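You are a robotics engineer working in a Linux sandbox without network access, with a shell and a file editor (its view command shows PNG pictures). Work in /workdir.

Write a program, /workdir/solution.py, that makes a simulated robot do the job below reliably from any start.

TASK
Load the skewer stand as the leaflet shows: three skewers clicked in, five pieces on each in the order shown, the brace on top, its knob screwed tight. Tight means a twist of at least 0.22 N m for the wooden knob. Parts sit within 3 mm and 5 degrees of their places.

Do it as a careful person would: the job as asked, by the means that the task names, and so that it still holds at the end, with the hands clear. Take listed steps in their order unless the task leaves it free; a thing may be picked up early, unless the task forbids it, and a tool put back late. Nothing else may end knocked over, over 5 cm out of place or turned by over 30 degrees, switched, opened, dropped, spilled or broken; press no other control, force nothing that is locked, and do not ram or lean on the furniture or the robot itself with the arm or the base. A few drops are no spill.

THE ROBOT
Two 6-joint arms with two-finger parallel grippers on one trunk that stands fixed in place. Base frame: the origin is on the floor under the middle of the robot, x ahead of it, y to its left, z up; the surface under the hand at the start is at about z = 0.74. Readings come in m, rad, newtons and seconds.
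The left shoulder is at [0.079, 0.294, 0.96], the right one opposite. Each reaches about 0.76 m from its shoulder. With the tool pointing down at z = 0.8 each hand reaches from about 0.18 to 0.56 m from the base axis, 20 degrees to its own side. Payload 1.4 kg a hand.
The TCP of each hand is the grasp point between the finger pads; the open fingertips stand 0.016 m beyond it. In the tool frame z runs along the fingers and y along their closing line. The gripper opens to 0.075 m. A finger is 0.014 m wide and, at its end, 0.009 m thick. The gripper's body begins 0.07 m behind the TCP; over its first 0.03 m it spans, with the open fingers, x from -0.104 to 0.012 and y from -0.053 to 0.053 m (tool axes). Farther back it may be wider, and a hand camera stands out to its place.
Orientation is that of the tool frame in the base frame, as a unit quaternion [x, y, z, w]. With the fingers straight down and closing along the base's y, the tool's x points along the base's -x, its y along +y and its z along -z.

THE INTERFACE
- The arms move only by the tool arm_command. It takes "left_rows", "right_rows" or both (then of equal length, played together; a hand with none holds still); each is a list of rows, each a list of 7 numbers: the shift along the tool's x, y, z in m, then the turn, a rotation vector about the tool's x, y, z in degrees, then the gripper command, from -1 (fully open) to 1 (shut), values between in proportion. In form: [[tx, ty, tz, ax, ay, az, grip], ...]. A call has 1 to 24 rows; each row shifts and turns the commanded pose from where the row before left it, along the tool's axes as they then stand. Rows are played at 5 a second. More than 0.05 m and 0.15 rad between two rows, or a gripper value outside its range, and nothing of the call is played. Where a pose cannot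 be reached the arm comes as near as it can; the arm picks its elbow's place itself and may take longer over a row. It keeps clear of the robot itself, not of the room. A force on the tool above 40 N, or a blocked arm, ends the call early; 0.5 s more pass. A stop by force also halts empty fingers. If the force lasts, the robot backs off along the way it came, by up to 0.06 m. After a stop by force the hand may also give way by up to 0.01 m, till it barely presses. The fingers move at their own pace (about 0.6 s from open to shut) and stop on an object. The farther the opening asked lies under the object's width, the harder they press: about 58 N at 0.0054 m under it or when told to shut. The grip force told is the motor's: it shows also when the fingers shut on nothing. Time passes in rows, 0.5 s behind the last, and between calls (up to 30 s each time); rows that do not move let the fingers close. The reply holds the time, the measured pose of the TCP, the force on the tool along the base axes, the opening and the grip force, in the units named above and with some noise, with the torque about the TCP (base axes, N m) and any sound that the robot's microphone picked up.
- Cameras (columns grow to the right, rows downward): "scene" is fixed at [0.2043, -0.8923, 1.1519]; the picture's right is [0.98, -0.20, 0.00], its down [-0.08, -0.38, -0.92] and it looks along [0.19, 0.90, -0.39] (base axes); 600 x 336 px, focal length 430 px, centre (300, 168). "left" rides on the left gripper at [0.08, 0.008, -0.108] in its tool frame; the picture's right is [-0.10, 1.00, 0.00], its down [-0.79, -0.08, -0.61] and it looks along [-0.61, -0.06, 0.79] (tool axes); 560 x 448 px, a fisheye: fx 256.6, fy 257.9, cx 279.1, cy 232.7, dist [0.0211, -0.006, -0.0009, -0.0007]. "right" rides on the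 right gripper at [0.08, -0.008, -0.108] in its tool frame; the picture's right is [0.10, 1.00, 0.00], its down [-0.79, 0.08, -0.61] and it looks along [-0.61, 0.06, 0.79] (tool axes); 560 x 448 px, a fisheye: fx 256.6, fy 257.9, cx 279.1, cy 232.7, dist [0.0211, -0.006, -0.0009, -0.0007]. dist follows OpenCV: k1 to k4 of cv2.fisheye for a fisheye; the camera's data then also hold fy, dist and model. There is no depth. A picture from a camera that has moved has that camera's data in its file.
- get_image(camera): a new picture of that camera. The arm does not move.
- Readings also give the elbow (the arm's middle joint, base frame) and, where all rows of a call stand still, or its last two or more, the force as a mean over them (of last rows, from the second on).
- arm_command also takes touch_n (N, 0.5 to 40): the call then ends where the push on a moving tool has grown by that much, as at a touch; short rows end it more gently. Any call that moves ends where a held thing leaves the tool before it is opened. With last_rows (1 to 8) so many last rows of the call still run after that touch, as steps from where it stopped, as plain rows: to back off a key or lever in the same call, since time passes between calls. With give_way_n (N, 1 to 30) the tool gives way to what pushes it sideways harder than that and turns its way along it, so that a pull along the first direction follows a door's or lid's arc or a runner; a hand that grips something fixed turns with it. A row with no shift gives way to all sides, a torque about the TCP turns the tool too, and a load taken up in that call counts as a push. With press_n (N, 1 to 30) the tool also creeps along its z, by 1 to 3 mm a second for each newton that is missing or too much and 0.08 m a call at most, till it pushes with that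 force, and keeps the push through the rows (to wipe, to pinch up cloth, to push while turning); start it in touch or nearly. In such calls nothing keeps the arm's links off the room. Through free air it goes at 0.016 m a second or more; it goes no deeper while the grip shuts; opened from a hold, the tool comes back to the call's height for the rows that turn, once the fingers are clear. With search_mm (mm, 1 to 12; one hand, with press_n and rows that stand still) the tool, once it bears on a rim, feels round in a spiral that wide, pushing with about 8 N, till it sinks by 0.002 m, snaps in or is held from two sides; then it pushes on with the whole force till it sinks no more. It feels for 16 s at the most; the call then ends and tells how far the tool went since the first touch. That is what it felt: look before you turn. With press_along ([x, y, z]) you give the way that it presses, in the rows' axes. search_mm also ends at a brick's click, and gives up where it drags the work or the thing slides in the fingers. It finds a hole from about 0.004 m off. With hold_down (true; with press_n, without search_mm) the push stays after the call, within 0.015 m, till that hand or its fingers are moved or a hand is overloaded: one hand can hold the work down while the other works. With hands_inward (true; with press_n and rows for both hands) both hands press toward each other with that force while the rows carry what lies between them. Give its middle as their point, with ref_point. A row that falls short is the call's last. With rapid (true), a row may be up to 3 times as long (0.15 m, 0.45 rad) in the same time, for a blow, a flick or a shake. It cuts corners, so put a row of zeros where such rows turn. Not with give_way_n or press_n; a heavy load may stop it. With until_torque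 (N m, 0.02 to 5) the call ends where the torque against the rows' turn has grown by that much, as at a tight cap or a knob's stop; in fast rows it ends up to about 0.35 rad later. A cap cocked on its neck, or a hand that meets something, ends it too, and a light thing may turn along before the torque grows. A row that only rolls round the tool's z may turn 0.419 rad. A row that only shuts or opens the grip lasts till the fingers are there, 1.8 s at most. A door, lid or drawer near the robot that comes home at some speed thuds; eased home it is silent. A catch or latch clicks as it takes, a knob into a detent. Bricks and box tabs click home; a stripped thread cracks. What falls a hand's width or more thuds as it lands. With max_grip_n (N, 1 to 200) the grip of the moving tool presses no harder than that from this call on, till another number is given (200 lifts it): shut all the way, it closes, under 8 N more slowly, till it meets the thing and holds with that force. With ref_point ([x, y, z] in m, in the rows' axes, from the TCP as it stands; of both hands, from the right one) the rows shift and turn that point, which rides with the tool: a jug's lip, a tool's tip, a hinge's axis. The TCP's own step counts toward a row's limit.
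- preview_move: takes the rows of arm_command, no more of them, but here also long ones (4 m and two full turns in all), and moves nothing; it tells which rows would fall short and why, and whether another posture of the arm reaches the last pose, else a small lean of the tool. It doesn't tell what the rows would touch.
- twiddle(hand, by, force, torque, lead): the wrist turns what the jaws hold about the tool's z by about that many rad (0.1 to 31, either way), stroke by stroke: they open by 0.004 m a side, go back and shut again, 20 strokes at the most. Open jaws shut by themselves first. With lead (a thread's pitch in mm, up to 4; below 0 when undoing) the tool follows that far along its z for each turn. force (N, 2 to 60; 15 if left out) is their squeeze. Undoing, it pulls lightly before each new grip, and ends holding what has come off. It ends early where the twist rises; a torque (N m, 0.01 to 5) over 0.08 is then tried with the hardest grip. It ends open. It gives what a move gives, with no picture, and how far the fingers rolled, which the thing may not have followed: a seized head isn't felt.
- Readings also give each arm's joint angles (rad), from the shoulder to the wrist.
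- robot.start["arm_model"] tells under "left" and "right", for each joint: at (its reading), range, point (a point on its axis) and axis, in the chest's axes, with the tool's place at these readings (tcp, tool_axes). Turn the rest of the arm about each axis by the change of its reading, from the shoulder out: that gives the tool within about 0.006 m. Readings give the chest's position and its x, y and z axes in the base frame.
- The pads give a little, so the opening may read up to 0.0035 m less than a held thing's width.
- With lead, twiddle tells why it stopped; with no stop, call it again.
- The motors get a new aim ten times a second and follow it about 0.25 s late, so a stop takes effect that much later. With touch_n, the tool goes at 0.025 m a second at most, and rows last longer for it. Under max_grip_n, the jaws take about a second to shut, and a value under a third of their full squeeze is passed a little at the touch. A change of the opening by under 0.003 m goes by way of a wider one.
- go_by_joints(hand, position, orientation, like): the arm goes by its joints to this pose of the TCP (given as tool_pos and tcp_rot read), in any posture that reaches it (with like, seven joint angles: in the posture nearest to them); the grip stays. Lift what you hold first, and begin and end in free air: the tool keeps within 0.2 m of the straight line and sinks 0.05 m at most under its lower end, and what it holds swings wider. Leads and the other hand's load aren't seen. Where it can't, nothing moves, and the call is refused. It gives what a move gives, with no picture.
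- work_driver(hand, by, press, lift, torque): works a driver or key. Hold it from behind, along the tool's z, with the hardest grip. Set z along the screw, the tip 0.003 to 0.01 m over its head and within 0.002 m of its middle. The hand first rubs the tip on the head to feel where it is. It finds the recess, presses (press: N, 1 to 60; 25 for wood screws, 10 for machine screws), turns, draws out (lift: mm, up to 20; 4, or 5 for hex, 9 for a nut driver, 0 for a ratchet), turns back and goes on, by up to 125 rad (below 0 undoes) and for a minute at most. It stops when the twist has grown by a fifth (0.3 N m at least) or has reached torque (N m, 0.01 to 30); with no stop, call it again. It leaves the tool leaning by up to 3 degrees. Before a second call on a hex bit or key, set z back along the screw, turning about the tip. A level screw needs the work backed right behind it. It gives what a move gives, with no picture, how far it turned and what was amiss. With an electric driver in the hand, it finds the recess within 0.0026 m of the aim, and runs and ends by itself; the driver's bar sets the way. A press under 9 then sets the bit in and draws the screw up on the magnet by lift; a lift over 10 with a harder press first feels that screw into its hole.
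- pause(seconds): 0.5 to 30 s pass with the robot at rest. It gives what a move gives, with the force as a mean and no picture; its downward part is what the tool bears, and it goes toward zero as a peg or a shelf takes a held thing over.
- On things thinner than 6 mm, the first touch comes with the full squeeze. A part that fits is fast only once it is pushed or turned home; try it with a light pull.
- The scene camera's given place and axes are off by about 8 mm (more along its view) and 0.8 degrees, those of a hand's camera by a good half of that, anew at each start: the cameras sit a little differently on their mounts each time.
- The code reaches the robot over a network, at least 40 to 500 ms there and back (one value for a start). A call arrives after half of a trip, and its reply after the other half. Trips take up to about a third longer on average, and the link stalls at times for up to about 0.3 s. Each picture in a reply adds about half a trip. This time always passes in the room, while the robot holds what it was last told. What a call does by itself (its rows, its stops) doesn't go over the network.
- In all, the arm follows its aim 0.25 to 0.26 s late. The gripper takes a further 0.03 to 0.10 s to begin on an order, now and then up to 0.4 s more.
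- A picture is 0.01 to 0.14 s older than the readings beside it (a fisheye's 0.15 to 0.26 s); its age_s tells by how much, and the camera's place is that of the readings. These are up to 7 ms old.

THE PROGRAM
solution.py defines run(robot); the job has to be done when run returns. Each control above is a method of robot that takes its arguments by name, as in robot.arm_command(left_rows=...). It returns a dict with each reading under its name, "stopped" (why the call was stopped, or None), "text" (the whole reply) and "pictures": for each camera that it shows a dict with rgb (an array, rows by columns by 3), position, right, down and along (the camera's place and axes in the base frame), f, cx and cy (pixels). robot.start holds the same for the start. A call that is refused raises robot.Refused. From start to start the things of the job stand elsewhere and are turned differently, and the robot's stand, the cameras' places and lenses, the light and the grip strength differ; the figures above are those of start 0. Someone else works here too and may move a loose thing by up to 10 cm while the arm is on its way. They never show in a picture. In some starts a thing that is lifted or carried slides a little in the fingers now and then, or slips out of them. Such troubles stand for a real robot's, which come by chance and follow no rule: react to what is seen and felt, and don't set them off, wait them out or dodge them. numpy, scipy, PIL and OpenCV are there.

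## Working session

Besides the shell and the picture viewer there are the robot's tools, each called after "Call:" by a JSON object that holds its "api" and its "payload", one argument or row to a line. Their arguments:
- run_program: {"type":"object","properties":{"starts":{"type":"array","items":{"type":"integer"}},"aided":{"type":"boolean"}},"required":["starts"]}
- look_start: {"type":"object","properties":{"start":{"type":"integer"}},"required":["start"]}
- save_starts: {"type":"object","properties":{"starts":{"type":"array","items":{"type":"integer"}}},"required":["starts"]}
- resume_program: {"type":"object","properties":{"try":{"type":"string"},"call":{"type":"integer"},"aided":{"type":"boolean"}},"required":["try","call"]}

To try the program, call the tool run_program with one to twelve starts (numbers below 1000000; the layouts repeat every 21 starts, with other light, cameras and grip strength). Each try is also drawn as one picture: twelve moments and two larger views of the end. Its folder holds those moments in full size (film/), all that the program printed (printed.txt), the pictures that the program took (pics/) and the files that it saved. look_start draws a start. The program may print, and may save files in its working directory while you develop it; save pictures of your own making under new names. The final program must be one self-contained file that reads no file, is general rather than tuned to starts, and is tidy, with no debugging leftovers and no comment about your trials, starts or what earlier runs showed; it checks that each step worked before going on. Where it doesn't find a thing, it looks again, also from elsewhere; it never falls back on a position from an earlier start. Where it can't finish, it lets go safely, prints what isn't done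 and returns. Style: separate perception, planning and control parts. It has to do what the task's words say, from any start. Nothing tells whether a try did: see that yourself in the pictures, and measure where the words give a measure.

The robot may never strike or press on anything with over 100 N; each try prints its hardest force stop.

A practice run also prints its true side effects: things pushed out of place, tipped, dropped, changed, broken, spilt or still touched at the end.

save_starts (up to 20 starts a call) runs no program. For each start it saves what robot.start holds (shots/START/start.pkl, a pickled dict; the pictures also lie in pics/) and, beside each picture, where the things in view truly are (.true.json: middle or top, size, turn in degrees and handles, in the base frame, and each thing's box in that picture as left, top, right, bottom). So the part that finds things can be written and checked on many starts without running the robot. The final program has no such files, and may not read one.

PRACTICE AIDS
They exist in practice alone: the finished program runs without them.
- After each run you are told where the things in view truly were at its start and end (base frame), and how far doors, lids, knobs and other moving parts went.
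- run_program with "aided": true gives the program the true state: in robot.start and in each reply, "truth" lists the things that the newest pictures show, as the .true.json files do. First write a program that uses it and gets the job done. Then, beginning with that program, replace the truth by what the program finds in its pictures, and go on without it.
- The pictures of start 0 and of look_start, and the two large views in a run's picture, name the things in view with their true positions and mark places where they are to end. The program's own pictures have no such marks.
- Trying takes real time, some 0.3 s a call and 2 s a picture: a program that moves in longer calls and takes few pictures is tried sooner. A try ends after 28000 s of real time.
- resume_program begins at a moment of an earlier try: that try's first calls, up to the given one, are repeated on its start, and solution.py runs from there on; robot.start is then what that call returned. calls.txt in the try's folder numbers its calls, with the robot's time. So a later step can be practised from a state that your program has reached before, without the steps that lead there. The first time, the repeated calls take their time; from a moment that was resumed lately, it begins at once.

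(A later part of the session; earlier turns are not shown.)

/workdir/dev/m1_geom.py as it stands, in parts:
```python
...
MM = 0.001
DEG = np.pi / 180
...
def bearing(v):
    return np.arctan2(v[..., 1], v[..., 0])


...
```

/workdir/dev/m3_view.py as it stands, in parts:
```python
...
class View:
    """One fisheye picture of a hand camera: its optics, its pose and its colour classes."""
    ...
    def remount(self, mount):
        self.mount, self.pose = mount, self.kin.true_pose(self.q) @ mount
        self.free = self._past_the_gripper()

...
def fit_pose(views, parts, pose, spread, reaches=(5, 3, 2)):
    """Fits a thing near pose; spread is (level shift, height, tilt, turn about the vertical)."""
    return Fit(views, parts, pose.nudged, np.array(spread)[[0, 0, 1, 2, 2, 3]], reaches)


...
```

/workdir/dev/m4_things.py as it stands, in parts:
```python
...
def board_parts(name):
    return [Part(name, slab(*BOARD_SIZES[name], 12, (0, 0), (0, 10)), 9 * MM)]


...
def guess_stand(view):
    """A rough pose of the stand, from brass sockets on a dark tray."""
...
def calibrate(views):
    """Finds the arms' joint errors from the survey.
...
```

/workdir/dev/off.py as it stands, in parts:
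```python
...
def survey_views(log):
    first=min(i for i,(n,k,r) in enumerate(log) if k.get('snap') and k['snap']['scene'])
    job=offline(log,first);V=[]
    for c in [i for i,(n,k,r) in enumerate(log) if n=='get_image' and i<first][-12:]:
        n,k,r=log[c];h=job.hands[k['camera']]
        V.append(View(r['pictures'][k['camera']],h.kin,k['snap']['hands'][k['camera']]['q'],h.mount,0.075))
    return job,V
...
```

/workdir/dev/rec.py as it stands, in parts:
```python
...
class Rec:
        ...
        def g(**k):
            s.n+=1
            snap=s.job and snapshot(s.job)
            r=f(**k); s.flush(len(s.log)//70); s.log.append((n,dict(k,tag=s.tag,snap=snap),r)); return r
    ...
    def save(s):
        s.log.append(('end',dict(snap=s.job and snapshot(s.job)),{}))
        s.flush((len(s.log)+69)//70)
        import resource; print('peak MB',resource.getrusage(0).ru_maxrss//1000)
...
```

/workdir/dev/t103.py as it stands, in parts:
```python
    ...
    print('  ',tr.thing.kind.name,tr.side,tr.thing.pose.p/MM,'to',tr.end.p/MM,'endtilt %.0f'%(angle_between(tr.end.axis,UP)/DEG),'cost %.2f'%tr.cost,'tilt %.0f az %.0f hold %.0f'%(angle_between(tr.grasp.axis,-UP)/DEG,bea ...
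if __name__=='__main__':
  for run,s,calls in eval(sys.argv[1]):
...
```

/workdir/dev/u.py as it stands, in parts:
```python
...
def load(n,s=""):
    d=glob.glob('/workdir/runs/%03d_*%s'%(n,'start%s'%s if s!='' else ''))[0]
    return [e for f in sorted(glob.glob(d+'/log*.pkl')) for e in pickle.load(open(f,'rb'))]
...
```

```bash
cd /workdir/dev; cp -r ../dev_bak_048 /tmp/old048 2>/dev/null; mkdir -p ../dev_bak_049; cp m[0-9]*.py ../dev_bak_049/; cat ov.sh; grep -E "^\[|Setback|survey|search|heard|left the tool|leant|set down" ../runs/049_start526/printed.txt | cut -c1-170
```

```text
#!/bin/bash
# incidents of a run: ov.sh 034_start219
for d in "$@"; do echo "== $d"; grep -nE -B1 "^Setback|^Lost|heard: [^s]" /workdir/runs/$d/printed.txt | grep -E "Setback|Lost|heard" | cut -c1-110 | head -${N:-14}; done
survey 24 stand [ 332.1  -166.79  740.  ] {'skewer': 3, 'onion': 4, 'pork': 4, 'pickle': 4, 'sausage': 3, 'pineapple': 4, 'brace': 1, 'knob': 3}
[24 29s] skewer right [ 450.64 -376.57  774.5 ] to [ 362.35 -223.2   770.5 ] cost 0.04 tilt 10 hold 10
    > 42 heard: snap
[45 75s] skewer right [ 444.73 -321.54  774.49] to [ 365.83 -112.4   770.5 ] cost 0.04 tilt 10 hold 10
    > 60 heard: snap
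[63 101s] skewer right [ 455.34 -431.39  774.5 ] to [ 268.14 -164.79  770.5 ] cost 0.09 tilt 10 hold 10
    > 83 heard: snap
[86 134s] onion left [235.04 285.43 748.88] to [ 365.83 -112.4   840.5 ] cost 2.96 tilt 30 hold -30
Setback with the onion: it isn't where it was
[89 143s] onion left [514.62 295.23 747.64] to [ 268.14 -164.79  840.5 ] cost 1.70 tilt 25 hold 25
Setback with the onion: the stand doesn't show as it should
search 124 12 {'skewer': 0, 'onion': 3, 'pork': 5, 'pickle': 5, 'sausage': 4, 'pineapple': 3, 'brace': 1, 'knob': 1}
    set down [-3.35  2.25 -2.22]
[129 227s] onion right [344.02 119.02 759.  ] to [ 361.43 -223.58  840.51] cost 1.25 tilt 18 hold 18
Setback with the onion: it lies otherwise than it seemed
[132 237s] onion left [389.09 209.83 760.15] to [ 267.24 -165.13  840.51] cost 1.57 tilt 25 hold 25
Setback with the onion: the stand doesn't show as it should
search 169 12 {'skewer': 0, 'onion': 3, 'pork': 3, 'pickle': 3, 'sausage': 3, 'pineapple': 3, 'brace': 1, 'knob': 1}
    set down [-1.6   2.79 -3.79]
[175 334s] onion right [333.33 128.81 761.37] to [ 362.34 -223.67  840.51] cost 1.16 tilt 18 hold 18
[193 368s] onion left [379.78 246.29 759.08] to [ 365.97 -112.87  840.51] cost 1.78 tilt 32 hold 32
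Setback with the onion: it lies otherwise than it seemed
[196 379s] onion left [362.84 225.19 759.  ] to [ 365.97 -112.87  840.51] cost 1.89 tilt 32 hold 32
Setback with the onion: the stand doesn't show as it should
search 232 10 {'skewer': 0, 'onion': 2, 'pork': 3, 'pickle': 3, 'sausage': 3, 'pineapple': 3, 'brace': 1, 'knob': 2}
    set down [-1.35  0.75 -1.98]
[238 454s] onion right [344.02 119.02 759.  ] to [ 265.87 -164.51  840.52] cost 2.33 tilt 10 hold 10
Setback with the onion: it lies otherwise than it seemed
[241 464s] onion right [337.4  140.88 760.52] to [ 363.41 -111.85  840.52] cost 3.74 tilt 18 hold 18
[262 499s] onion left [333.25 135.06 759.  ] to [274.02  84.02 759.  ] cost 1.43 tilt 10 hold -10
Setback with the onion: it isn't where it was
[265 531s] onion left [232.79 286.51 748.67] to [ 265.87 -164.51  840.52] cost 3.34 tilt 25 hold 25
Setback with the onion: the jaws don't get round it
[276 549s] onion left [232.79 286.51 748.67] to [ 265.87 -164.51  840.52] cost 4.34 tilt 25 hold 25
Setback with the onion: the jaws don't get round it
[287 563s] onion left [232.79 286.51 748.67] to [274.02  84.02 759.  ] cost 2.09 tilt 10 hold -10
Setback with the onion: it isn't where it was
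[289 575s] onion left [235.33 258.83 756.6 ] to [274.02  84.02 767.35] cost 4.86 tilt 1 hold 90
Setback with the onion: out of reach
[291 588s] onion left [235.33 258.83 756.6 ] to [274.02  84.02 767.35] cost 4.86 tilt 1 hold 90
Setback with the onion: out of reach
[292 596s] onion left [235.33 258.83 756.6 ] to [274.02 154.02 767.35] cost 5.32 tilt 12 hold -77
Setback with the onion: it lies otherwise than it seemed
[294 607s] onion left [217.28 271.78 749.  ] to [274.02  84.02 759.  ] cost 1.67 tilt 10 hold -10
    set down [-0.8   1.95  7.62]
[310 641s] onion right [274.02  84.02 759.  ] to [ 265.87 -164.51  840.52] cost 1.12 tilt 10 hold 10
[328 674s] pork right [ 501.17 -204.26  752.53] to [ 360.24 -222.66  836.02] cost 0.76 tilt 10 hold 10
[345 708s] pork left [452.23  94.16 763.1 ] to [ 363.41 -111.85  836.02] cost 1.14 tilt 32 hold 32
Setback with the pork: the stand doesn't show as it should
search 386 12 {'skewer': 0, 'onion': 0, 'pork': 2, 'pickle': 5, 'sausage': 3, 'pineapple': 3, 'brace': 1, 'knob': 1}
    set down [ 3.73  1.07 -0.88]
[391 794s] pork left [556.93 296.93 753.5 ] to [ 365.2  -112.65  836.02] cost 1.13 tilt 32 hold 32
Setback with the pork: the stand doesn't show as it should
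search 429 12 {'skewer': 0, 'onion': 0, 'pork': 2, 'pickle': 3, 'sausage': 3, 'pineapple': 3, 'brace': 1, 'knob': 1}
    set down [-1.32 -1.28 -2.66]
[435 870s] pork left [556.93 296.93 753.5 ] to [ 365.58 -113.06  836.02] cost 1.13 tilt 32 hold 32
Setback with the pork: the stand doesn't show as it should
search 470 10 {'skewer': 0, 'onion': 0, 'pork': 2, 'pickle': 3, 'sausage': 3, 'pineapple': 3, 'brace': 1, 'knob': 2}
    set down [ 5.78 -3.68  1.36]
[476 941s] pork left [346.93 121.93 763.5 ] to [276.93 156.93 763.5 ] cost 0.85 tilt 0 hold -0
    set down [-1.34  0.84  0.41]
[488 989s] pork right [276.93 156.93 763.5 ] to [ 266.01 -164.28  836.02] cost 0.93 tilt 10 hold 10
[511 1029s] pork left [369.69 315.34 752.35] to [276.93 156.93 763.5 ] cost 4.75 tilt 0 hold -0
Setback with the pork: it lies otherwise than it seemed
[514 1050s] pork left [344.81 311.46 753.51] to [276.93 156.93 763.5 ] cost 5.85 tilt 0 hold -0
Setback with the pork: it lies otherwise than it seemed
[516 1068s] pork left [354.19 306.75 753.5 ] to [276.93 156.93 763.5 ] cost 5.73 tilt 0 hold -0
    > 524 stopped in row 7 (left hand): the held thing left the tool; the commanded pose is now the measured one
Setback with the pork: it slipped out of the jaws
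search 549 12 {'skewer': 0, 'onion': 0, 'pork': 2, 'pickle': 5, 'sausage': 4, 'pineapple': 4, 'brace': 1, 'knob': 1}
[549 1133s] pork left [372.14 305.81 752.63] to [276.93  86.93 763.5 ] cost 2.68 tilt 10 hold 10
    set down [-0.02  2.69  0.49]
[563 1181s] pork right [276.93  86.93 763.5 ] to [ 365.22 -112.29  836.03] cost 0.73 tilt 10 hold 10
Setback with the pork: it lies otherwise than it seemed
[566 1190s] pork right [271.65 103.48 763.5 ] to [ 365.22 -112.29  836.03] cost 1.77 tilt 10 hold 10
[584 1218s] pickle right [396.94  63.71 758.47] to [ 361.56 -223.09  840.03] cost 0.53 tilt 10 hold 10
[604 1253s] pickle left [317.71 236.34 760.56] to [ 365.22 -112.29  840.03] cost 0.76 tilt 25 hold 25
Setback with the pickle: the stand doesn't show as it should
search 642 12 {'skewer': 0, 'onion': 0, 'pork': 0, 'pickle': 2, 'sausage': 3, 'pineapple': 3, 'brace': 1, 'knob': 2}
    set down [-2.74  0.25 -3.34]
[648 1331s] pickle left [341.75 221.75 759.5 ] to [ 365.92 -112.92  840.03] cost 0.80 tilt 32 hold 32
Setback with the pickle: the stand doesn't show as it should
search 679 10 {'skewer': 0, 'onion': 0, 'pork': 0, 'pickle': 2, 'sausage': 3, 'pineapple': 3, 'brace': 1, 'knob': 1}
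    set down [ 0.78  0.65 -1.9 ]
[685 1393s] pickle left [341.75 221.75 759.5 ] to [ 265.86 -164.3   840.03] cost 1.72 tilt 25 hold 25
Setback with the pickle: the stand doesn't show as it should
search 721 12 {'skewer': 0, 'onion': 0, 'pork': 0, 'pickle': 2, 'sausage': 3, 'pineapple': 3, 'brace': 1, 'knob': 1}
    set down [3.79 0.39 0.04]
[726 1462s] pickle left [341.75 221.75 759.5 ] to [ 364.96 -112.62  840.03] cost 2.80 tilt 25 hold 25
Setback with the pickle: the stand doesn't show as it should
search 767 12 {'skewer': 0, 'onion': 0, 'pork': 0, 'pickle': 1, 'sausage': 3, 'pineapple': 3, 'brace': 1, 'knob': 1}
    set down [-2.5  -0.91 -1.43]
[773 1539s] pickle left [341.75 221.75 759.5 ] to [ 365.81 -113.35  840.03] cost 3.80 tilt 32 hold 32
Setback with the pickle: the stand doesn't show as it should
    > 798 heard: thud
    > 798 stopped in row 11 (left hand): the held thing left the tool; the commanded pose is now the measured one
search 806 9 {'skewer': 0, 'onion': 0, 'pork': 0, 'pickle': 2, 'sausage': 3, 'pineapple': 3, 'brace': 1, 'knob': 1}
Setback with the pickle: it slipped out of the jaws
search 833 12 {'skewer': 0, 'onion': 0, 'pork': 0, 'pickle': 4, 'sausage': 3, 'pineapple': 3, 'brace': 1, 'knob': 1}
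[833 1631s] pickle left [321.03 303.57 748.1 ] to [ 267.38 -165.06  840.04] cost 1.48 tilt 25 hold 25
Setback with the pickle: out of reach
[836 1647s] pickle left [301.39 413.89 749.14] to [ 365.11 -112.75  840.04] cost 0.82 tilt 25 hold 25
Setback with the pickle: the stand doesn't show as it should
search 876 12 {'skewer': 0, 'onion': 0, 'pork': 0, 'pickle': 2, 'sausage': 3, 'pineapple': 3, 'brace': 1, 'knob': 1}
    set down [-1.64  0.48 -3.56]
[882 1724s] pickle left [341.75 221.75 759.5 ] to [271.75  81.75 759.5 ] cost 0.71 tilt 0 hold -0
Setback with the pickle: it lies otherwise than it seemed
[884 1745s] pickle left [326.91 226.06 759.5 ] to [271.75  81.75 759.5 ] cost 0.71 tilt 0 hold -0
    set down [-0.44 -0.57  3.24]
[899 1786s] pickle right [271.75  81.75 759.5 ] to [ 366.31 -113.03  840.04] cost 2.42 tilt 10 hold 10
[920 1824s] pickle left [320.72 302.16 748.54] to [ 268.48 -165.15  840.04] cost 1.62 tilt 25 hold 25
Setback with the pickle: out of reach
[924 1836s] pickle left [318.06 294.68 749.5 ] to [ 268.48 -165.15  840.04] cost 2.37 tilt 25 hold 25
    > 933 heard: thud
    > 933 stopped in row 7 (left hand): the held thing left the tool; the commanded pose is now the measured one
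Setback with the pickle: it slipped out of the jaws
search 954 10 {'skewer': 0, 'onion': 0, 'pork': 0, 'pickle': 1, 'sausage': 3, 'pineapple': 3, 'brace': 1, 'knob': 1}
[954 1877s] pickle left [368.43 154.39 760.24] to [ 266.04 -164.09  840.04] cost 0.69 tilt 25 hold 25
    > 966 stopped in row 9 (left hand): the held thing left the tool; the commanded pose is now the measured one
Setback with the pickle: it slipped out of the jaws
search 991 12 {'skewer': 0, 'onion': 0, 'pork': 0, 'pickle': 1, 'sausage': 3, 'pineapple': 5, 'brace': 1, 'knob': 1}
[991 1940s] pickle right [372.07  80.   759.53] to [ 267.4  -165.    840.04] cost 0.46 tilt 10 hold 10
[1011 1984s] sausage left [522.45  84.28 761.65] to [ 365.05 -112.54  850.04] cost 0.56 tilt 32 hold 32
Setback with the sausage: the stand doesn't show as it should
search 1049 12 {'skewer': 0, 'onion': 0, 'pork': 0, 'pickle': 0, 'sausage': 2, 'pineapple': 3, 'brace': 1, 'knob': 1}
    set down [ 1.31  1.42 -1.38]
[1055 2064s] sausage right [448.72  83.72 761.5 ] to [ 362.55 -224.04  850.04] cost 0.40 tilt 25 hold 25
[1075 2100s] sausage left [515.42 212.76 759.01] to [ 268.57 -165.26  850.04] cost 0.62 tilt 32 hold 32
Setback with the sausage: the stand doesn't show as it should
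search 1108 10 {'skewer': 0, 'onion': 0, 'pork': 0, 'pickle': 0, 'sausage': 1, 'pineapple': 3, 'brace': 1, 'knob': 1}
    set down [ 1.54  1.5  -0.91]
[1114 2169s] sausage right [448.72  83.72 761.5 ] to [ 363.53 -111.59  850.04] cost 1.40 tilt 25 hold 25
[1133 2202s] sausage right [502.62  22.12 752.24] to [ 265.98 -164.25  850.04] cost 0.51 tilt 25 hold 25
[1152 2234s] pineapple left [443.08 276.29 756.13] to [ 265.98 -164.25  871.54] cost 0.55 tilt 20 hold 25
Setback with the pineapple: the stand doesn't show as it should
search 1189 12 {'skewer': 0, 'onion': 0, 'pork': 0, 'pickle': 0, 'sausage': 0, 'pineapple': 2, 'brace': 1, 'knob': 1}
    set down [-1.34 -0.08 -2.84]
[1194 2308s] pineapple left [417.59 153.32 759.65] to [ 267.24 -165.09  871.55] cost 0.55 tilt 25 hold 25
Setback with the pineapple: the stand doesn't show as it should
search 1229 12 {'skewer': 0, 'onion': 0, 'pork': 0, 'pickle': 0, 'sausage': 0, 'pineapple': 2, 'brace': 1, 'knob': 2}
    set down [ 0.23 -0.26 -0.98]
[1235 2378s] pineapple right [415.63  85.63 760.  ] to [ 366.27 -113.1   871.55] cost 0.30 tilt 18 hold 18
[1266 2425s] pineapple left [340.98 231.64 760.19] to [415.63  85.63 760.  ] cost 0.50 tilt 0 hold -0
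Setback with the pineapple: it lies otherwise than it seemed
[1269 2454s] pineapple left [326.61 225.16 760.  ] to [415.63  85.63 760.  ] cost 0.49 tilt 0 hold -0
    set down [-0.3   0.91  0.91]
[1284 2502s] pineapple right [415.63  85.63 760.  ] to [ 362.62 -223.9   871.55] cost 0.31 tilt 18 hold 18
[1305 2537s] pineapple right [193.71 -57.38 750.76] to [ 268.5  -165.34  871.55] cost 1.54 tilt 30 hold -30
[1331 2576s] brace right [ 304.36 -390.58  766.51] to [ 332.46 -167.45  895.55] cost 0.06 tilt 8 hold 10
[1356 2611s] knob right [ 548.13 -425.91  766.  ] to [ 332.46 -167.45  944.05] cost 0.26 tilt 18 hold 18
Setback with the knob: it slipped out of the jaws
    > 1365 stopped in row 2 (right hand): the held thing left the tool; the commanded pose is now the measured one
search 1385 9 {'skewer': 0, 'onion': 0, 'pork': 0, 'pickle': 0, 'sausage': 0, 'pineapple': 0, 'brace': 0, 'knob': 1}
[1385 2653s] knob right [ 529.15 -418.76  766.17] to [ 330.31 -166.47  944.04] cost 0.17 tilt 18 hold 18
[1408] tighten right angle 3.32 tilt 0 [ 330.5  -165.38  944.81]
```

```bash
cd /workdir/dev; ./ov.sh 049_start539 049_start560 049_start581 049_start542 049_start563 049_start522 049_start523 049_start524 049_start525 049_start527 049_start528 | cut -c1-170
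```

```text
== 049_start539
412:Setback with the knob: it lies otherwise than it seemed
== 049_start560
== 049_start581
275:Setback with the sausage: it isn't where it was
316:Setback with the sausage: it isn't to be seen
== 049_start542
== 049_start563
243:    > 250 heard: thud
245:Setback with the pickle: it slipped out of the jaws
319:Setback with the sausage: it isn't where it was
339:Setback with the sausage: it isn't to be seen
350:Setback with the sausage: it lies otherwise than it seemed
== 049_start522
== 049_start523
187:    > 186 heard: thud
== 049_start524
363:Setback with the pickle: it isn't where it was
== 049_start525
270:Setback with the sausage: it isn't where it was
274:Setback with the sausage: it lies otherwise than it seemed
320:Setback with the sausage: it lies otherwise than it seemed
== 049_start527
145:Setback with the pork: it lies otherwise than it seemed
== 049_start528
162:Setback with the pork: it isn't where it was
245:Setback with the pickle: it lies otherwise than it seemed
393:Setback with the brace: it slipped out of the jaws
404:Setback with the brace: it slipped out of the jaws
```

```bash
cd /workdir/dev; head -48 ../runs/049_start526/printed.txt | cut -c1-170; sed -n '/^\[89 /,/^search/p' ../runs/049_start526/printed.txt | cut -c1-170 | head -30; cat m2_kin.py
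```

```text
    steady [0.54, 0.82, 0.85, 0.94, 0.83, 0.86, 0.68, 0.73, 0.79]
    new onion [235.04 285.43 748.88] tilt 0 score 1.10 3
    new sausage [507.93 213.11 760.99] tilt 0 score 1.00 4
    new pork [ 503.3  -204.63  752.74] tilt 0 score 0.99 4
    new pineapple [418.32 154.4  759.64] tilt 0 score 0.93 4
    new pineapple [193.08 -57.15 750.99] tilt 0 score 0.93 4
    new sausage [523.16  85.14 761.34] tilt 0 score 0.90 4
    new pork [371.97 313.48 752.95] tilt 0 score 0.89 4
    new sausage [479.23 190.69 761.43] tilt 0 score 1.16 1
    new pork [454.61  94.66 763.38] tilt 0 score 0.85 4
    new onion [482.57 272.65 748.93] tilt 0 score 1.14 1
    new pineapple [417.92 253.7  755.83] tilt 24 score 1.10 1
    new onion [514.62 295.23 747.64] tilt 0 score 0.79 4
    new pickle [377.59  30.67 749.61] tilt 0 score 1.08 1
    new onion [208.57 262.25 748.89] tilt 0 score 1.08 1
    new pickle [397.56  64.53 759.16] tilt 0 score 0.76 4
    new pork [343.14 293.4  753.75] tilt 0 score 1.04 1
    new pickle [292.3  282.9  751.36] tilt 0 score 1.03 1
    new pickle [321.35 301.44 749.6 ] tilt 0 score 0.92 2
    new pineapple [390.63 129.94 760.14] tilt 0 score 0.97 1
    new knob [ 548.4  -424.74  766.57] tilt 0 score 0.96 4
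    new knob [ 532.17 -491.12  766.98] tilt 0 score 0.92 1
    new knob [499.19  12.03 758.83] tilt 71 score 0.91 1
survey 24 stand [ 332.1  -166.79  740.  ] {'skewer': 3, 'onion': 4, 'pork': 4, 'pickle': 4, 'sausage': 3, 'pineapple': 4, 'brace': 1, 'knob': 3}
[24 29s] skewer right [ 450.64 -376.57  774.5 ] to [ 362.35 -223.2   770.5 ] cost 0.04 tilt 10 hold 10
    ways ['0: 0.71']
    examine [-1.27 -0.78  0.22] tilt 0 agree 0.71
    at [-0.55 -1.64  0.88] [-0.4   0.12  0.18] agree 0.81
    short [-1.08 -0.26 -0.45] [0.7 1.3 0. ]
    gap 4.8 held [-0.65 -1.65 -0.54]
    in hand [ 0.15  0.08 -0.09] [-0.35  0.07 -0.04] agree 0.95
    stand [-0.13  1.63  1.63] [ 0.03 -0.14  0.01] agree 0.80
    miss [-0.13  3.4 ] height 41.2 lean 0.2
      aim [-1.24 -0.54] twist 0.0 height 7.0
    in hand [ 0.22  0.07 -0.47] [-0.14  0.06  0.04] agree 0.91
    stand [-0.48  1.03  0.74] [-0.07  0.14  0.08] agree 0.81
    miss [-1.26 -1.08] height 8.3 lean 0.2
      aim [-1.26 -1.08] twist 0.0 height 8.3
      aim [0.4  1.39] twist 0.0 height 8.9
      aim [-2.6   0.16] twist 0.0 height 8.9
      aim [-0.41  0.07] twist 0.0 height 8.9
    dipped 6.5 off [ 0.92 -0.55] F [ 0.1 -0.2  0.4]
    > 42 heard: snap
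    lowered 14.8 of 28.0 off [0.86 0.11] F [ 1.8 -1.3 12.4] gap 4.8
    stand [-0.07  0.52  1.2 ] [-0.08 -0.03 -0.16] agree 0.81
    shows [-0.45 -0.04  0.33] [ 0.16 -0.14 -0.04] agree 0.70
[45 75s] skewer right [ 444.73 -321.54  774.49] to [ 365.83 -112.4   770.5 ] cost 0.04 tilt 10 hold 10
    ways ['0: 0.75']
[89 143s] onion left [514.62 295.23 747.64] to [ 268.14 -164.79  840.5 ] cost 1.70 tilt 25 hold 25
    gone sausage [479.23 190.69 761.43]
    gone pineapple [417.92 253.7  755.83]
    new pineapple [437.46 278.68 754.57] tilt 16 score 1.07 1
    ways ['2: 0.80', '2: 0.80', '2: 0.79', '2: 0.81', '80: 0.58']
    examine [-9.13  3.32  1.36] tilt 2 agree 0.80
    at [-0.34  0.73 -0.35] [ 0.23  1.56 -0.57] agree 0.87
    short [1.77 1.02 1.93] [-1.2  0.2  1. ]
    gap 34.3 held [1.84 1.17 1.84]
    in hand [-0.26 -0.1   0.56] [0.97 1.25 0.48] agree 0.84
    stand [0.   4.21 5.46] [-0.42  0.11  0.13] agree 0.21
Setback with the onion: the stand doesn't show as it should
    follow stand [-1.05 -0.17  0.  ] [0.47, 0.28, 0.3, 0.31, 0.38, 0.47, 0.36, 0.3, 0.3, 0.29, 0.28]
    new sausage [506.85 213.05 761.38] tilt 0 score 1.10 4
    new sausage [522.35  84.35 761.44] tilt 0 score 1.08 4
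    new pork [453.89  93.74 763.14] tilt 0 score 1.06 4
    new pineapple [417.23 153.48 759.58] tilt 0 score 1.06 4
    new pickle [396.54  64.26 759.57] tilt 0 score 1.03 4
    new pineapple [444.78 275.54 756.58] tilt 18 score 1.01 4
    new pork [ 502.52 -205.02  753.21] tilt 0 score 0.98 4
    new pork [371.47 315.14 752.53] tilt 0 score 0.96 4
    new onion [389.09 209.83 760.15] tilt 0 score 0.92 4
    new pork [427.01  94.16 763.56] tilt 0 score 1.20 1
    new sausage [504.77  21.   751.6 ] tilt 0 score 0.87 4
    new pickle [320.31 303.29 749.75] tilt 0 score 1.03 2
    new pickle [292.82 232.88 759.71] tilt 0 score 1.04 1
    new pickle [294.5  301.09 749.48] tilt 0 score 1.03 1
    new pickle [317.14 235.78 760.69] tilt 0 score 0.92 2
    new pineapple [192.29 -54.74 752.21] tilt 0 score 0.90 2
    new sausage [477.11  21.96 751.36] tilt 0 score 0.99 1
# ======================================================================================
# Arm kinematics
# ======================================================================================

class Kinematics:
    """Closed-form kinematics of one arm, with a model of how its true pose differs from its readings."""

    JOINT_AXES = (2, 1, 1, 1, 0, 2)
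    SQUARE = np.array([0, 0, np.pi / 2, np.pi / 2, np.pi / 2, 0])
    ERROR_SPREAD = np.r_[np.array([1.5, 1.5, 1.5, 2.5, 2.5, 4.0, 0.3, 0.3, 0.8]) * DEG, [10 * MM] * 3]

    def __init__(self, model, chest):
        self.joints = [i for i, axis in enumerate(model["axis"]) if any(axis)]
        at, limits, points, axes = (np.array(model[k], float)[self.joints]
                                    for k in ("at", "range", "point", "axis"))
        self.low, self.high = limits.T
        self.start = Pose(model["tcp"] + chest, nearest_rotation(np.transpose(model["tool_axes"])))
        carried, hinge, self.sign = Pose(np.zeros(3)), [], np.ones(6)
        for i in range(6):
            hinge.append(carried.point(points[i] + chest))
            self.sign[i] = np.sign(apply(carried.R, axes[i])[self.JOINT_AXES[i]])
            R = turn(unit(axes[i]) * (self.SQUARE[i] - at[i]))
            carried = carried @ Pose((np.eye(3) - R) @ (points[i] + chest), R)
        tool = carried @ self.start
        wrist = np.array([hinge[5][0], hinge[5][1], hinge[4][2]])
        self.base = hinge[0]
        self.links = np.diff([*hinge[:4], wrist], axis=0) * [1, 0, 1]
        self.flange = Pose(tool.p - wrist, tool.R)
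        self.error = np.zeros(len(self.ERROR_SPREAD))

    def _plane(self, q):
        """Joint turns, and shoulder, elbow, forearm's end and wrist in the arm's upright plane."""
        t = (q - self.SQUARE) * self.sign
        pitch = np.concatenate([0 * t[..., :1], np.cumsum(t[..., 1:4], -1)], -1)
        return t, pitch[..., 3], np.cumsum(apply(about(1, pitch), self.links), -2)

    @staticmethod
    def stretch(q):
        """From 0 for a well bent elbow to 1 for one so straight that the arm no longer follows its commands closely."""
        return ramp(q[..., 2], 0.95, 0.55)

    def forward(self, q):
        t, pitch, corners = self._plane(q)
        swing = about(2, t[..., 0])
        R = swing @ about(1, pitch) @ about(0, t[..., 4]) @ about(2, t[..., 5])
        return Pose(self.base + apply(swing, corners[..., 3, :]), R) @ self.flange

    def forearm(self, q):
        """Points along the forearm, the wrist and the motor that stands out ahead of that."""
        t, pitch, corners = self._plane(q)
        blend = np.array([[0, 0.5, 0.5, 0], [0, 0.25, 0.75, 0], [0, 0, 1, 0], [0, 0, 0, 1]])
        motor = corners[..., 3:, :] + about(1, pitch)[..., None, :, 0] * [[0.04], [0.075]]
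        return Pose(self.base + self.error[9:], about(2, t[..., 0])).points(np.concatenate([blend @ corners, motor], -2))

    def inverse(self, tool):
        """Joint angles for tool poses, and how far inside its limits each posture is (below 0: out of reach)."""
        wrist = tool @ self.flange.inverse()
        swing = bearing(wrist.p - self.base)
        M = about(2, -swing) @ wrist.R
        pitch = np.arctan2(M[..., 0, 2], M[..., 2, 2])
        side = -np.arcsin(np.clip(M[..., 1, 2], -1, 1))
        roll = np.arctan2(M[..., 1, 0], M[..., 1, 1])
        d = apply(about(2, -swing), wrist.p - self.base) - self.links[0] - apply(about(1, pitch), self.links[3])
        upper, fore, span = norm(self.links[1]), norm(self.links[2]), norm(d)
        bend = np.arccos(np.clip((span ** 2 - upper ** 2 - fore ** 2) / (2 * upper * fore), -1, 1))
        rest = np.arctan2(self.links[1:3, 0], self.links[1:3, 2])
        shoulder = (np.arctan2(d[..., 0], d[..., 2]) - rest[0]
                    - np.arctan2(fore * np.sin(bend), upper + fore * np.cos(bend)))
        elbow = bend - rest[1] + rest[0]
        t = np.stack([swing, shoulder, elbow, pitch - shoulder - elbow, side, roll], -1)
        q = self.SQUARE + wrap(t) * self.sign
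        room = np.minimum(q - self.low, self.high - q).min(-1)
        return q, np.minimum(room, 8 * (upper + fore - span))

    def body_gap(self, q):
        """How far the gripper and its camera are from where the robot halts them for the sake of its own body."""
        centres = self.forward(q).points([[-0.034, 0, -0.046], [-0.05, 0, -0.056], [0.072, 0, -0.122]])
        outside = centres[..., ::2] - [0.165, 0.86]
        from_stand = norm(np.maximum(outside, 0)) + np.minimum(outside.max(-1), 0) - [0.069, 0.069, 0.022]
        return np.minimum(from_stand.min(-1), norm((centres[..., 2, :] - self.base)[..., :2]) - 0.085)

    def play(self, q, error=None):
        """True joint angles minus readings: fixed offsets, and sag under the arm's own weight."""
        error = self.error if error is None else error
        _, pitch, corners = self._plane(q)
        out = corners[..., 0]
        hand = out[..., 3] - 0.08 * np.sin(pitch)
        centres = np.stack([(out[..., 0] + out[..., 1]) / 2, (out[..., 1] + out[..., 2]) / 2, hand], -1)
        weights = np.triu([[14.0, 10.0, 15.0]] * 3)
        torque = ((centres[..., None, :] - out[..., :3, None]) * weights).sum(-1) - [7.0, 5.5, 0.8]
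        sag = np.zeros(np.shape(q))
        sag[..., 1:4] = torque * error[6:9] * self.sign[1:4]
        return error[:6] + sag

    def true_pose(self, q, error=None):
        error = self.error if error is None else error
        return self.forward(q + self.play(q, error)).shifted(error[9:])

    def readings_for(self, tool):
        """The readings at which the tool truly has the given poses, and the room left to the limits."""
        q, room = self.inverse(tool.shifted(-self.error[9:]))
        q = q - self.play(q - self.play(q))
        return q, np.min([room + 0.05 * (room > 0), self.inverse(self.forward(q))[1], 0.035 + 14 * self.body_gap(q)], 0)
```

```bash
cd /workdir/dev; cat > _a.py <<'E'
from off import *
log=load(49,526)
calls=[i for i,(n,k,r) in enumerate(log) if n=='get_image'][:12]
ims=[cv2.resize(log[c][2]['pictures'][log[c][1]['camera']]['rgb'],(400,320)) for c in calls]
from PIL import Image
Image.fromarray(np.vstack([np.hstack(ims[i:i+4]) for i in (0,4,8)])).save('/workdir/v/a.png')
job,V=survey_views(log)
for k in job.kins: print(k,job.kins[k].error[:9]/DEG,job.kins[k].error[9:]/MM)
for k in job.kins.values(): k.error=0*k.error
for i,v in enumerate(V):
    v.remount(v.mount);g=guess_stand(v);print(i,None if g is None else (g.p/MM,bearing(g.R[:,0])/DEG))
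E
python _a.py; grep -n "remount" -A6 m3_view.py | head -30
```

```text
left [-2.519 -2.391 -0.469  3.884 -1.399  0.261  0.306 -0.23  -1.736] [  2.858  -9.831 -12.252]
right [-1.831 -0.468  0.431  1.421 -1.359 -0.231  0.022  0.24   0.6  ] [-4.441 11.665  0.74 ]
0 (array([ 341.5  , -119.345,  740.   ]), np.float64(-4.428319785067265))
1 (array([ 335.435, -191.774,  740.   ]), np.float64(-2.7413605164861052))
2 (array([ 342.818, -182.045,  740.   ]), np.float64(-0.21529267396770088))
3 None
4 (array([ 344.837, -173.349,  740.   ]), np.float64(-0.029752481761897084))
5 (array([ 343.138, -174.978,  740.   ]), np.float64(0.4794908982415683))
6 (array([ 327.094, -191.012,  740.   ]), np.float64(3.3862311749724405))
7 None
8 (array([ 324.371, -133.253,  740.   ]), np.float64(-4.253770199602845))
9 None
10 (array([ 329.243, -186.306,  740.   ]), np.float64(-5.268056007434623))
11 (array([ 336.593, -178.039,  740.   ]), np.float64(-4.2459063088564495))
46:        self.remount(mount)
47-
48:    def remount(self, mount):
49-        self.mount, self.pose = mount, self.kin.true_pose(self.q) @ mount
50-        self.free = self._past_the_gripper()
51-
52-    def _past_the_gripper(self):
53-        free = np.zeros(self.light.shape, np.uint8)
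54-        cv2.circle(free, tuple(int(c) for c in self.centre), IMAGE_RADIUS, 1, -1)
```

View /workdir/v/a.png

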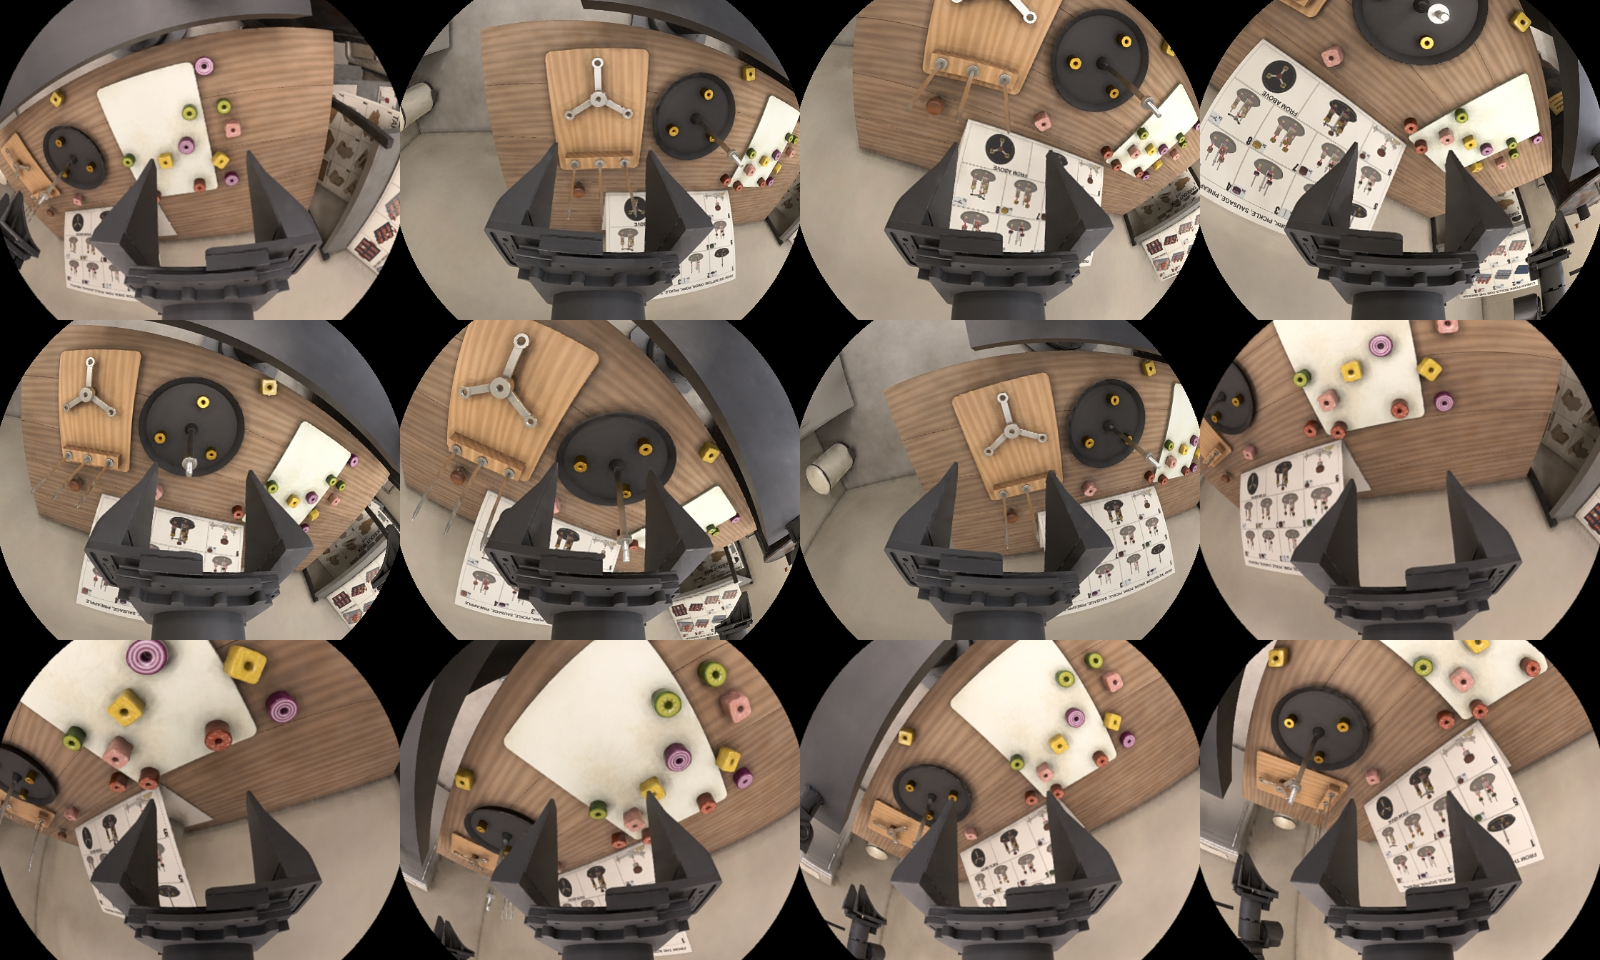

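```bash
cd /workdir/dev; cat > t104.py <<'E'
# survey steadiness: per-view agreement of stand and boards after calibrate
from off import *
import sys,io,contextlib,glob,re
from multiprocessing import Pool
def one(a):
    r,s=a
    try:
        log=load(r,s)
        job,V=survey_views(log)
        if len(sys.argv)>2:
            calls=[i for i,(n,k,r_) in enumerate(log) if n=='get_image'][:12];V=[]
            for c in calls:
                n,k,r_=log[c];h=job.hands[k['camera']];V.append(View(r_['pictures'][k['camera']],h.kin,k['snap']['hands'][k['camera']]['q'],h.mount,0.075))
    except Exception as e: return (a,repr(e))
    for k in job.kins.values(): k.error=0*k.error
    for v in V: v.remount(v.mount)
    buf=io.StringIO()
    with contextlib.redirect_stdout(buf): stand,boards,steady=calibrate(V)
    out=buf.getvalue().strip()+' '+str(steady)
    for name,pose in boards.items():
        F=[fit_pose([v],board_parts(name),pose,(MM,MM,1e-5,1e-5),(2,)) for v in V]
        out+='\n   '+name+' '+' '.join('%.2f/%d'%(f.agreement,f.support) for f in F)
    return a,out
if __name__=='__main__':
    for a,out in Pool(2).imap(one,eval(sys.argv[1])): print(a,out)
E
grep -n "class Fit" -A48 m3_view.py; OMP_NUM_THREADS=1 python t104.py "[(49,s) for s in (526,539,560,542,522,523,524,525,527,528)]" first; grep -c steady ../runs/04[1-9]_*/printed.txt | grep -v ":1$"
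```

```text
257:class Fit:
258-    """The parameters x of place(x) that lay a thing's outline on its edges in the views.
259-
260-    spread is how far x is expected to lie from zero. support counts the outline points that lie on
261-    edges, agreement is their share of those in sight, and doubt the standard deviation of x.
262-    """
263-
264-    def __init__(self, views, parts, place, spread, reaches=(5, 3, 2), start=0.0):
265-        spread = np.asarray(spread, float)
266-        scaled = start / spread
267-        for reach in reaches:
268-            matches = [trace(view, place(scaled * spread), parts, reach) for view in views]
269-            found = np.concatenate([match[3] for match in matches])
270-
271-            def misses(y):
272-                pose = place(y * spread)
273-                return np.concatenate([np.sum((view.project(pose.points(points)) - edge) * normal, 1)
274-                                       for view, (points, edge, normal, _) in zip(views, matches)])[found]
275-
276-            scaled, information = descend(misses, scaled, reach, found.sum())
277-        self.x, self.pose = scaled * spread, place(scaled * spread)
278-        self.support = float(np.sum(np.exp(-(misses(scaled) / 1.2) ** 2)))
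279-        self.agreement = self.support / max(len(found), 12)
280-        self.doubt = np.sqrt(np.diag(np.linalg.inv(information))) * spread
281-
282-
283-def fit_pose(views, parts, pose, spread, reaches=(5, 3, 2)):
284-    """Fits a thing near pose; spread is (level shift, height, tilt, turn about the vertical)."""
285-    return Fit(views, parts, pose.nudged, np.array(spread)[[0, 0, 1, 2, 2, 3]], reaches)
286-
287-
288-def track(view, parts, pose, frame, spread, glossy, roughly):
289-    """Refits a thing close to the camera; spread is how far it may have shifted and turned in frame.
290-
291-    Its colour tells roughly where it is across the line of sight. Gloss breaks up colours, so its size, which
292-    tells the distance, is taken from plain edges, and so is the tilt of a glossy thing. The fit's merit
293-    also counts how much of the outline lies where the colour ends.
294-    """
295-    def place(x):
296-        return frame @ Pose(x[:3], turn(x[3:])) @ frame.inverse() @ pose
297-
298-    coloured, start = parts[:1] + [part for part in parts[1:] if part.material], 0.0
299-    if roughly:
300-        sight = np.r_[unit(pose.p - view.pose.p) @ frame.R, 0, 0, 0]
301-        across = np.eye(6) - np.outer(sight, sight)
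302-        start = across @ Fit([view], coloured, lambda x: place(across @ x),
303-                             np.r_[[5 * MM] * 3, [0.1 * DEG] * 2 if glossy else spread[3:5], spread[5]], (10, 4)).x
304-    fit = Fit([view], [part._replace(material=None) for part in parts], place, spread, (4, 3, 2, 2)[roughly:], start)
305-    found = trace(view, fit.pose, coloured, 2)[3]
(49, 526) steady [0.54, 0.82, 0.85, 0.94, 0.83, 0.86, 0.68, 0.73, 0.79] True
   white 0.05/2 0.69/31 0.68/32 0.86/62 0.89/52 0.54/11 0.55/10 0.55/44 0.66/30 0.86/98 0.90/110 0.80/37
   wood 0.04/2 0.91/88 0.94/69 0.49/5 0.88/81 0.74/66 0.93/91 0.16/2 0.85/22 0.49/13 0.90/29 0.81/54
(49, 539) steady [0.86, 0.83, 0.82, 0.93, 0.85, 0.85, 0.84, 0.8, 0.89] True
   white 0.95/43 0.76/30 0.81/41 0.87/63 0.72/25 0.69/13 0.79/12 0.88/75 0.80/40 0.92/81 0.90/85 0.83/41
   wood 0.63/24 0.84/76 0.90/80 0.57/6 0.77/51 0.59/33 0.83/65 0.72/15 0.54/18 0.25/3 0.87/11 0.86/40
(49, 560) steady [0.85, 0.8, 0.81, 0.88, 0.91, 0.84, 0.82, 0.86, 0.84, 0.86, 0.86] True
   white 0.93/42 0.77/30 0.82/41 0.88/64 0.74/25 0.71/12 0.79/12 0.89/75 0.79/39 0.92/79 0.89/84 0.83/41
   wood 0.61/23 0.84/74 0.91/82 0.41/4 0.80/52 0.62/34 0.85/66 0.66/12 0.54/18 0.24/2 0.88/11 0.85/39
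(49, 542) steady [0.93, 0.89, 0.85, 0.9, 0.89, 0.86, 0.85, 0.85, 0.82, 0.77, 0.89, 0.9] True
   white 0.87/78 0.76/33 0.87/57 0.91/57 0.83/20 0.08/0 0.69/13 0.94/92 0.91/72 0.82/60 0.88/91 1.00/14
   wood 0.83/40 0.80/59 0.91/94 0.84/16 0.82/37 0.76/37 0.89/68 0.83/26 0.57/24 0.34/5 0.85/18 0.88/46
(49, 522) steady [0.95, 0.87, 0.84, 0.9, 0.89, 0.87, 0.84, 0.9, 0.84, 0.82, 0.88, 0.91] True
   white 0.85/61 0.68/28 0.74/47 0.83/54 0.83/22 0.44/9 0.68/11 0.89/81 0.86/68 0.91/65 0.90/90 0.93/12
   wood 0.91/37 0.82/63 0.91/102 0.77/15 0.82/45 0.71/47 0.89/72 0.88/26 0.87/42 0.48/5 0.75/21 0.90/52
(49, 523) steady [0.83, 0.84, 0.88, 0.91, 0.87, 0.86, 0.8, 0.85, 0.84, 0.81, 0.93, 0.91] True
   white 0.87/67 0.65/28 0.83/54 0.88/57 0.73/17 0.31/3 0.77/15 0.91/89 0.98/76 0.87/64 0.91/90 0.82/10
   wood 0.65/26 0.78/64 0.91/102 0.76/9 0.81/44 0.75/50 0.82/61 0.67/19 0.57/29 0.51/6 0.53/11 0.75/33
(49, 524) steady [0.86, 0.8, 0.81, 0.91, 0.91, 0.88, 0.84, 0.88, 0.84, 0.85, 0.85] True
   white 0.94/43 0.87/35 0.89/42 0.83/61 0.78/49 0.49/11 0.97/19 0.97/75 0.95/45 0.92/104 0.92/110 0.94/46
   wood 0.62/19 0.94/125 0.91/58 0.00/0 0.84/57 0.70/52 0.91/92 0.82/9 0.69/16 0.63/22 0.76/19 0.83/43
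(49, 525) steady [0.9, 0.86, 0.86, 0.93, 0.88, 0.89, 0.85, 0.85, 0.85] True
   white 0.80/36 0.69/26 0.73/32 0.88/64 0.84/53 0.59/14 0.61/9 0.91/71 0.77/35 0.94/102 0.94/105 0.94/41
   wood 0.70/28 0.93/124 0.93/66 0.33/3 0.91/81 0.76/68 0.92/92 0.74/11 0.44/13 0.39/12 0.41/4 0.27/12
(49, 527) steady [0.9, 0.85, 0.83, 0.87, 0.89, 0.88, 0.84, 0.84, 0.84, 0.9, 0.9] True
   white 0.97/78 0.88/42 0.97/59 0.96/62 0.98/20 0.00/0 0.84/20 0.95/88 0.94/70 0.95/65 0.94/90 0.92/11
   wood 0.63/26 0.78/58 0.93/117 0.77/11 0.85/42 0.83/52 0.84/58 0.63/20 0.51/26 0.43/5 0.44/10 0.67/33
(49, 528) steady [0.85, 0.82, 0.75, 0.82, 0.91, 0.8, 0.82, 0.87, 0.81, 0.77] True
   white 0.99/46 0.74/31 0.70/33 0.88/59 0.85/49 0.65/11 0.98/15 0.96/72 0.88/42 0.92/103 0.93/105 0.92/39
   wood 0.77/36 0.93/130 0.93/71 0.58/6 0.90/83 0.71/57 0.92/84 0.86/13 0.72/21 0.39/15 0.98/23 0.89/42
../runs/042_start436/printed.txt:0
../runs/043_start436/printed.txt:0
../runs/044_start436/printed.txt:0
../runs/048_start521/printed.txt:2
```

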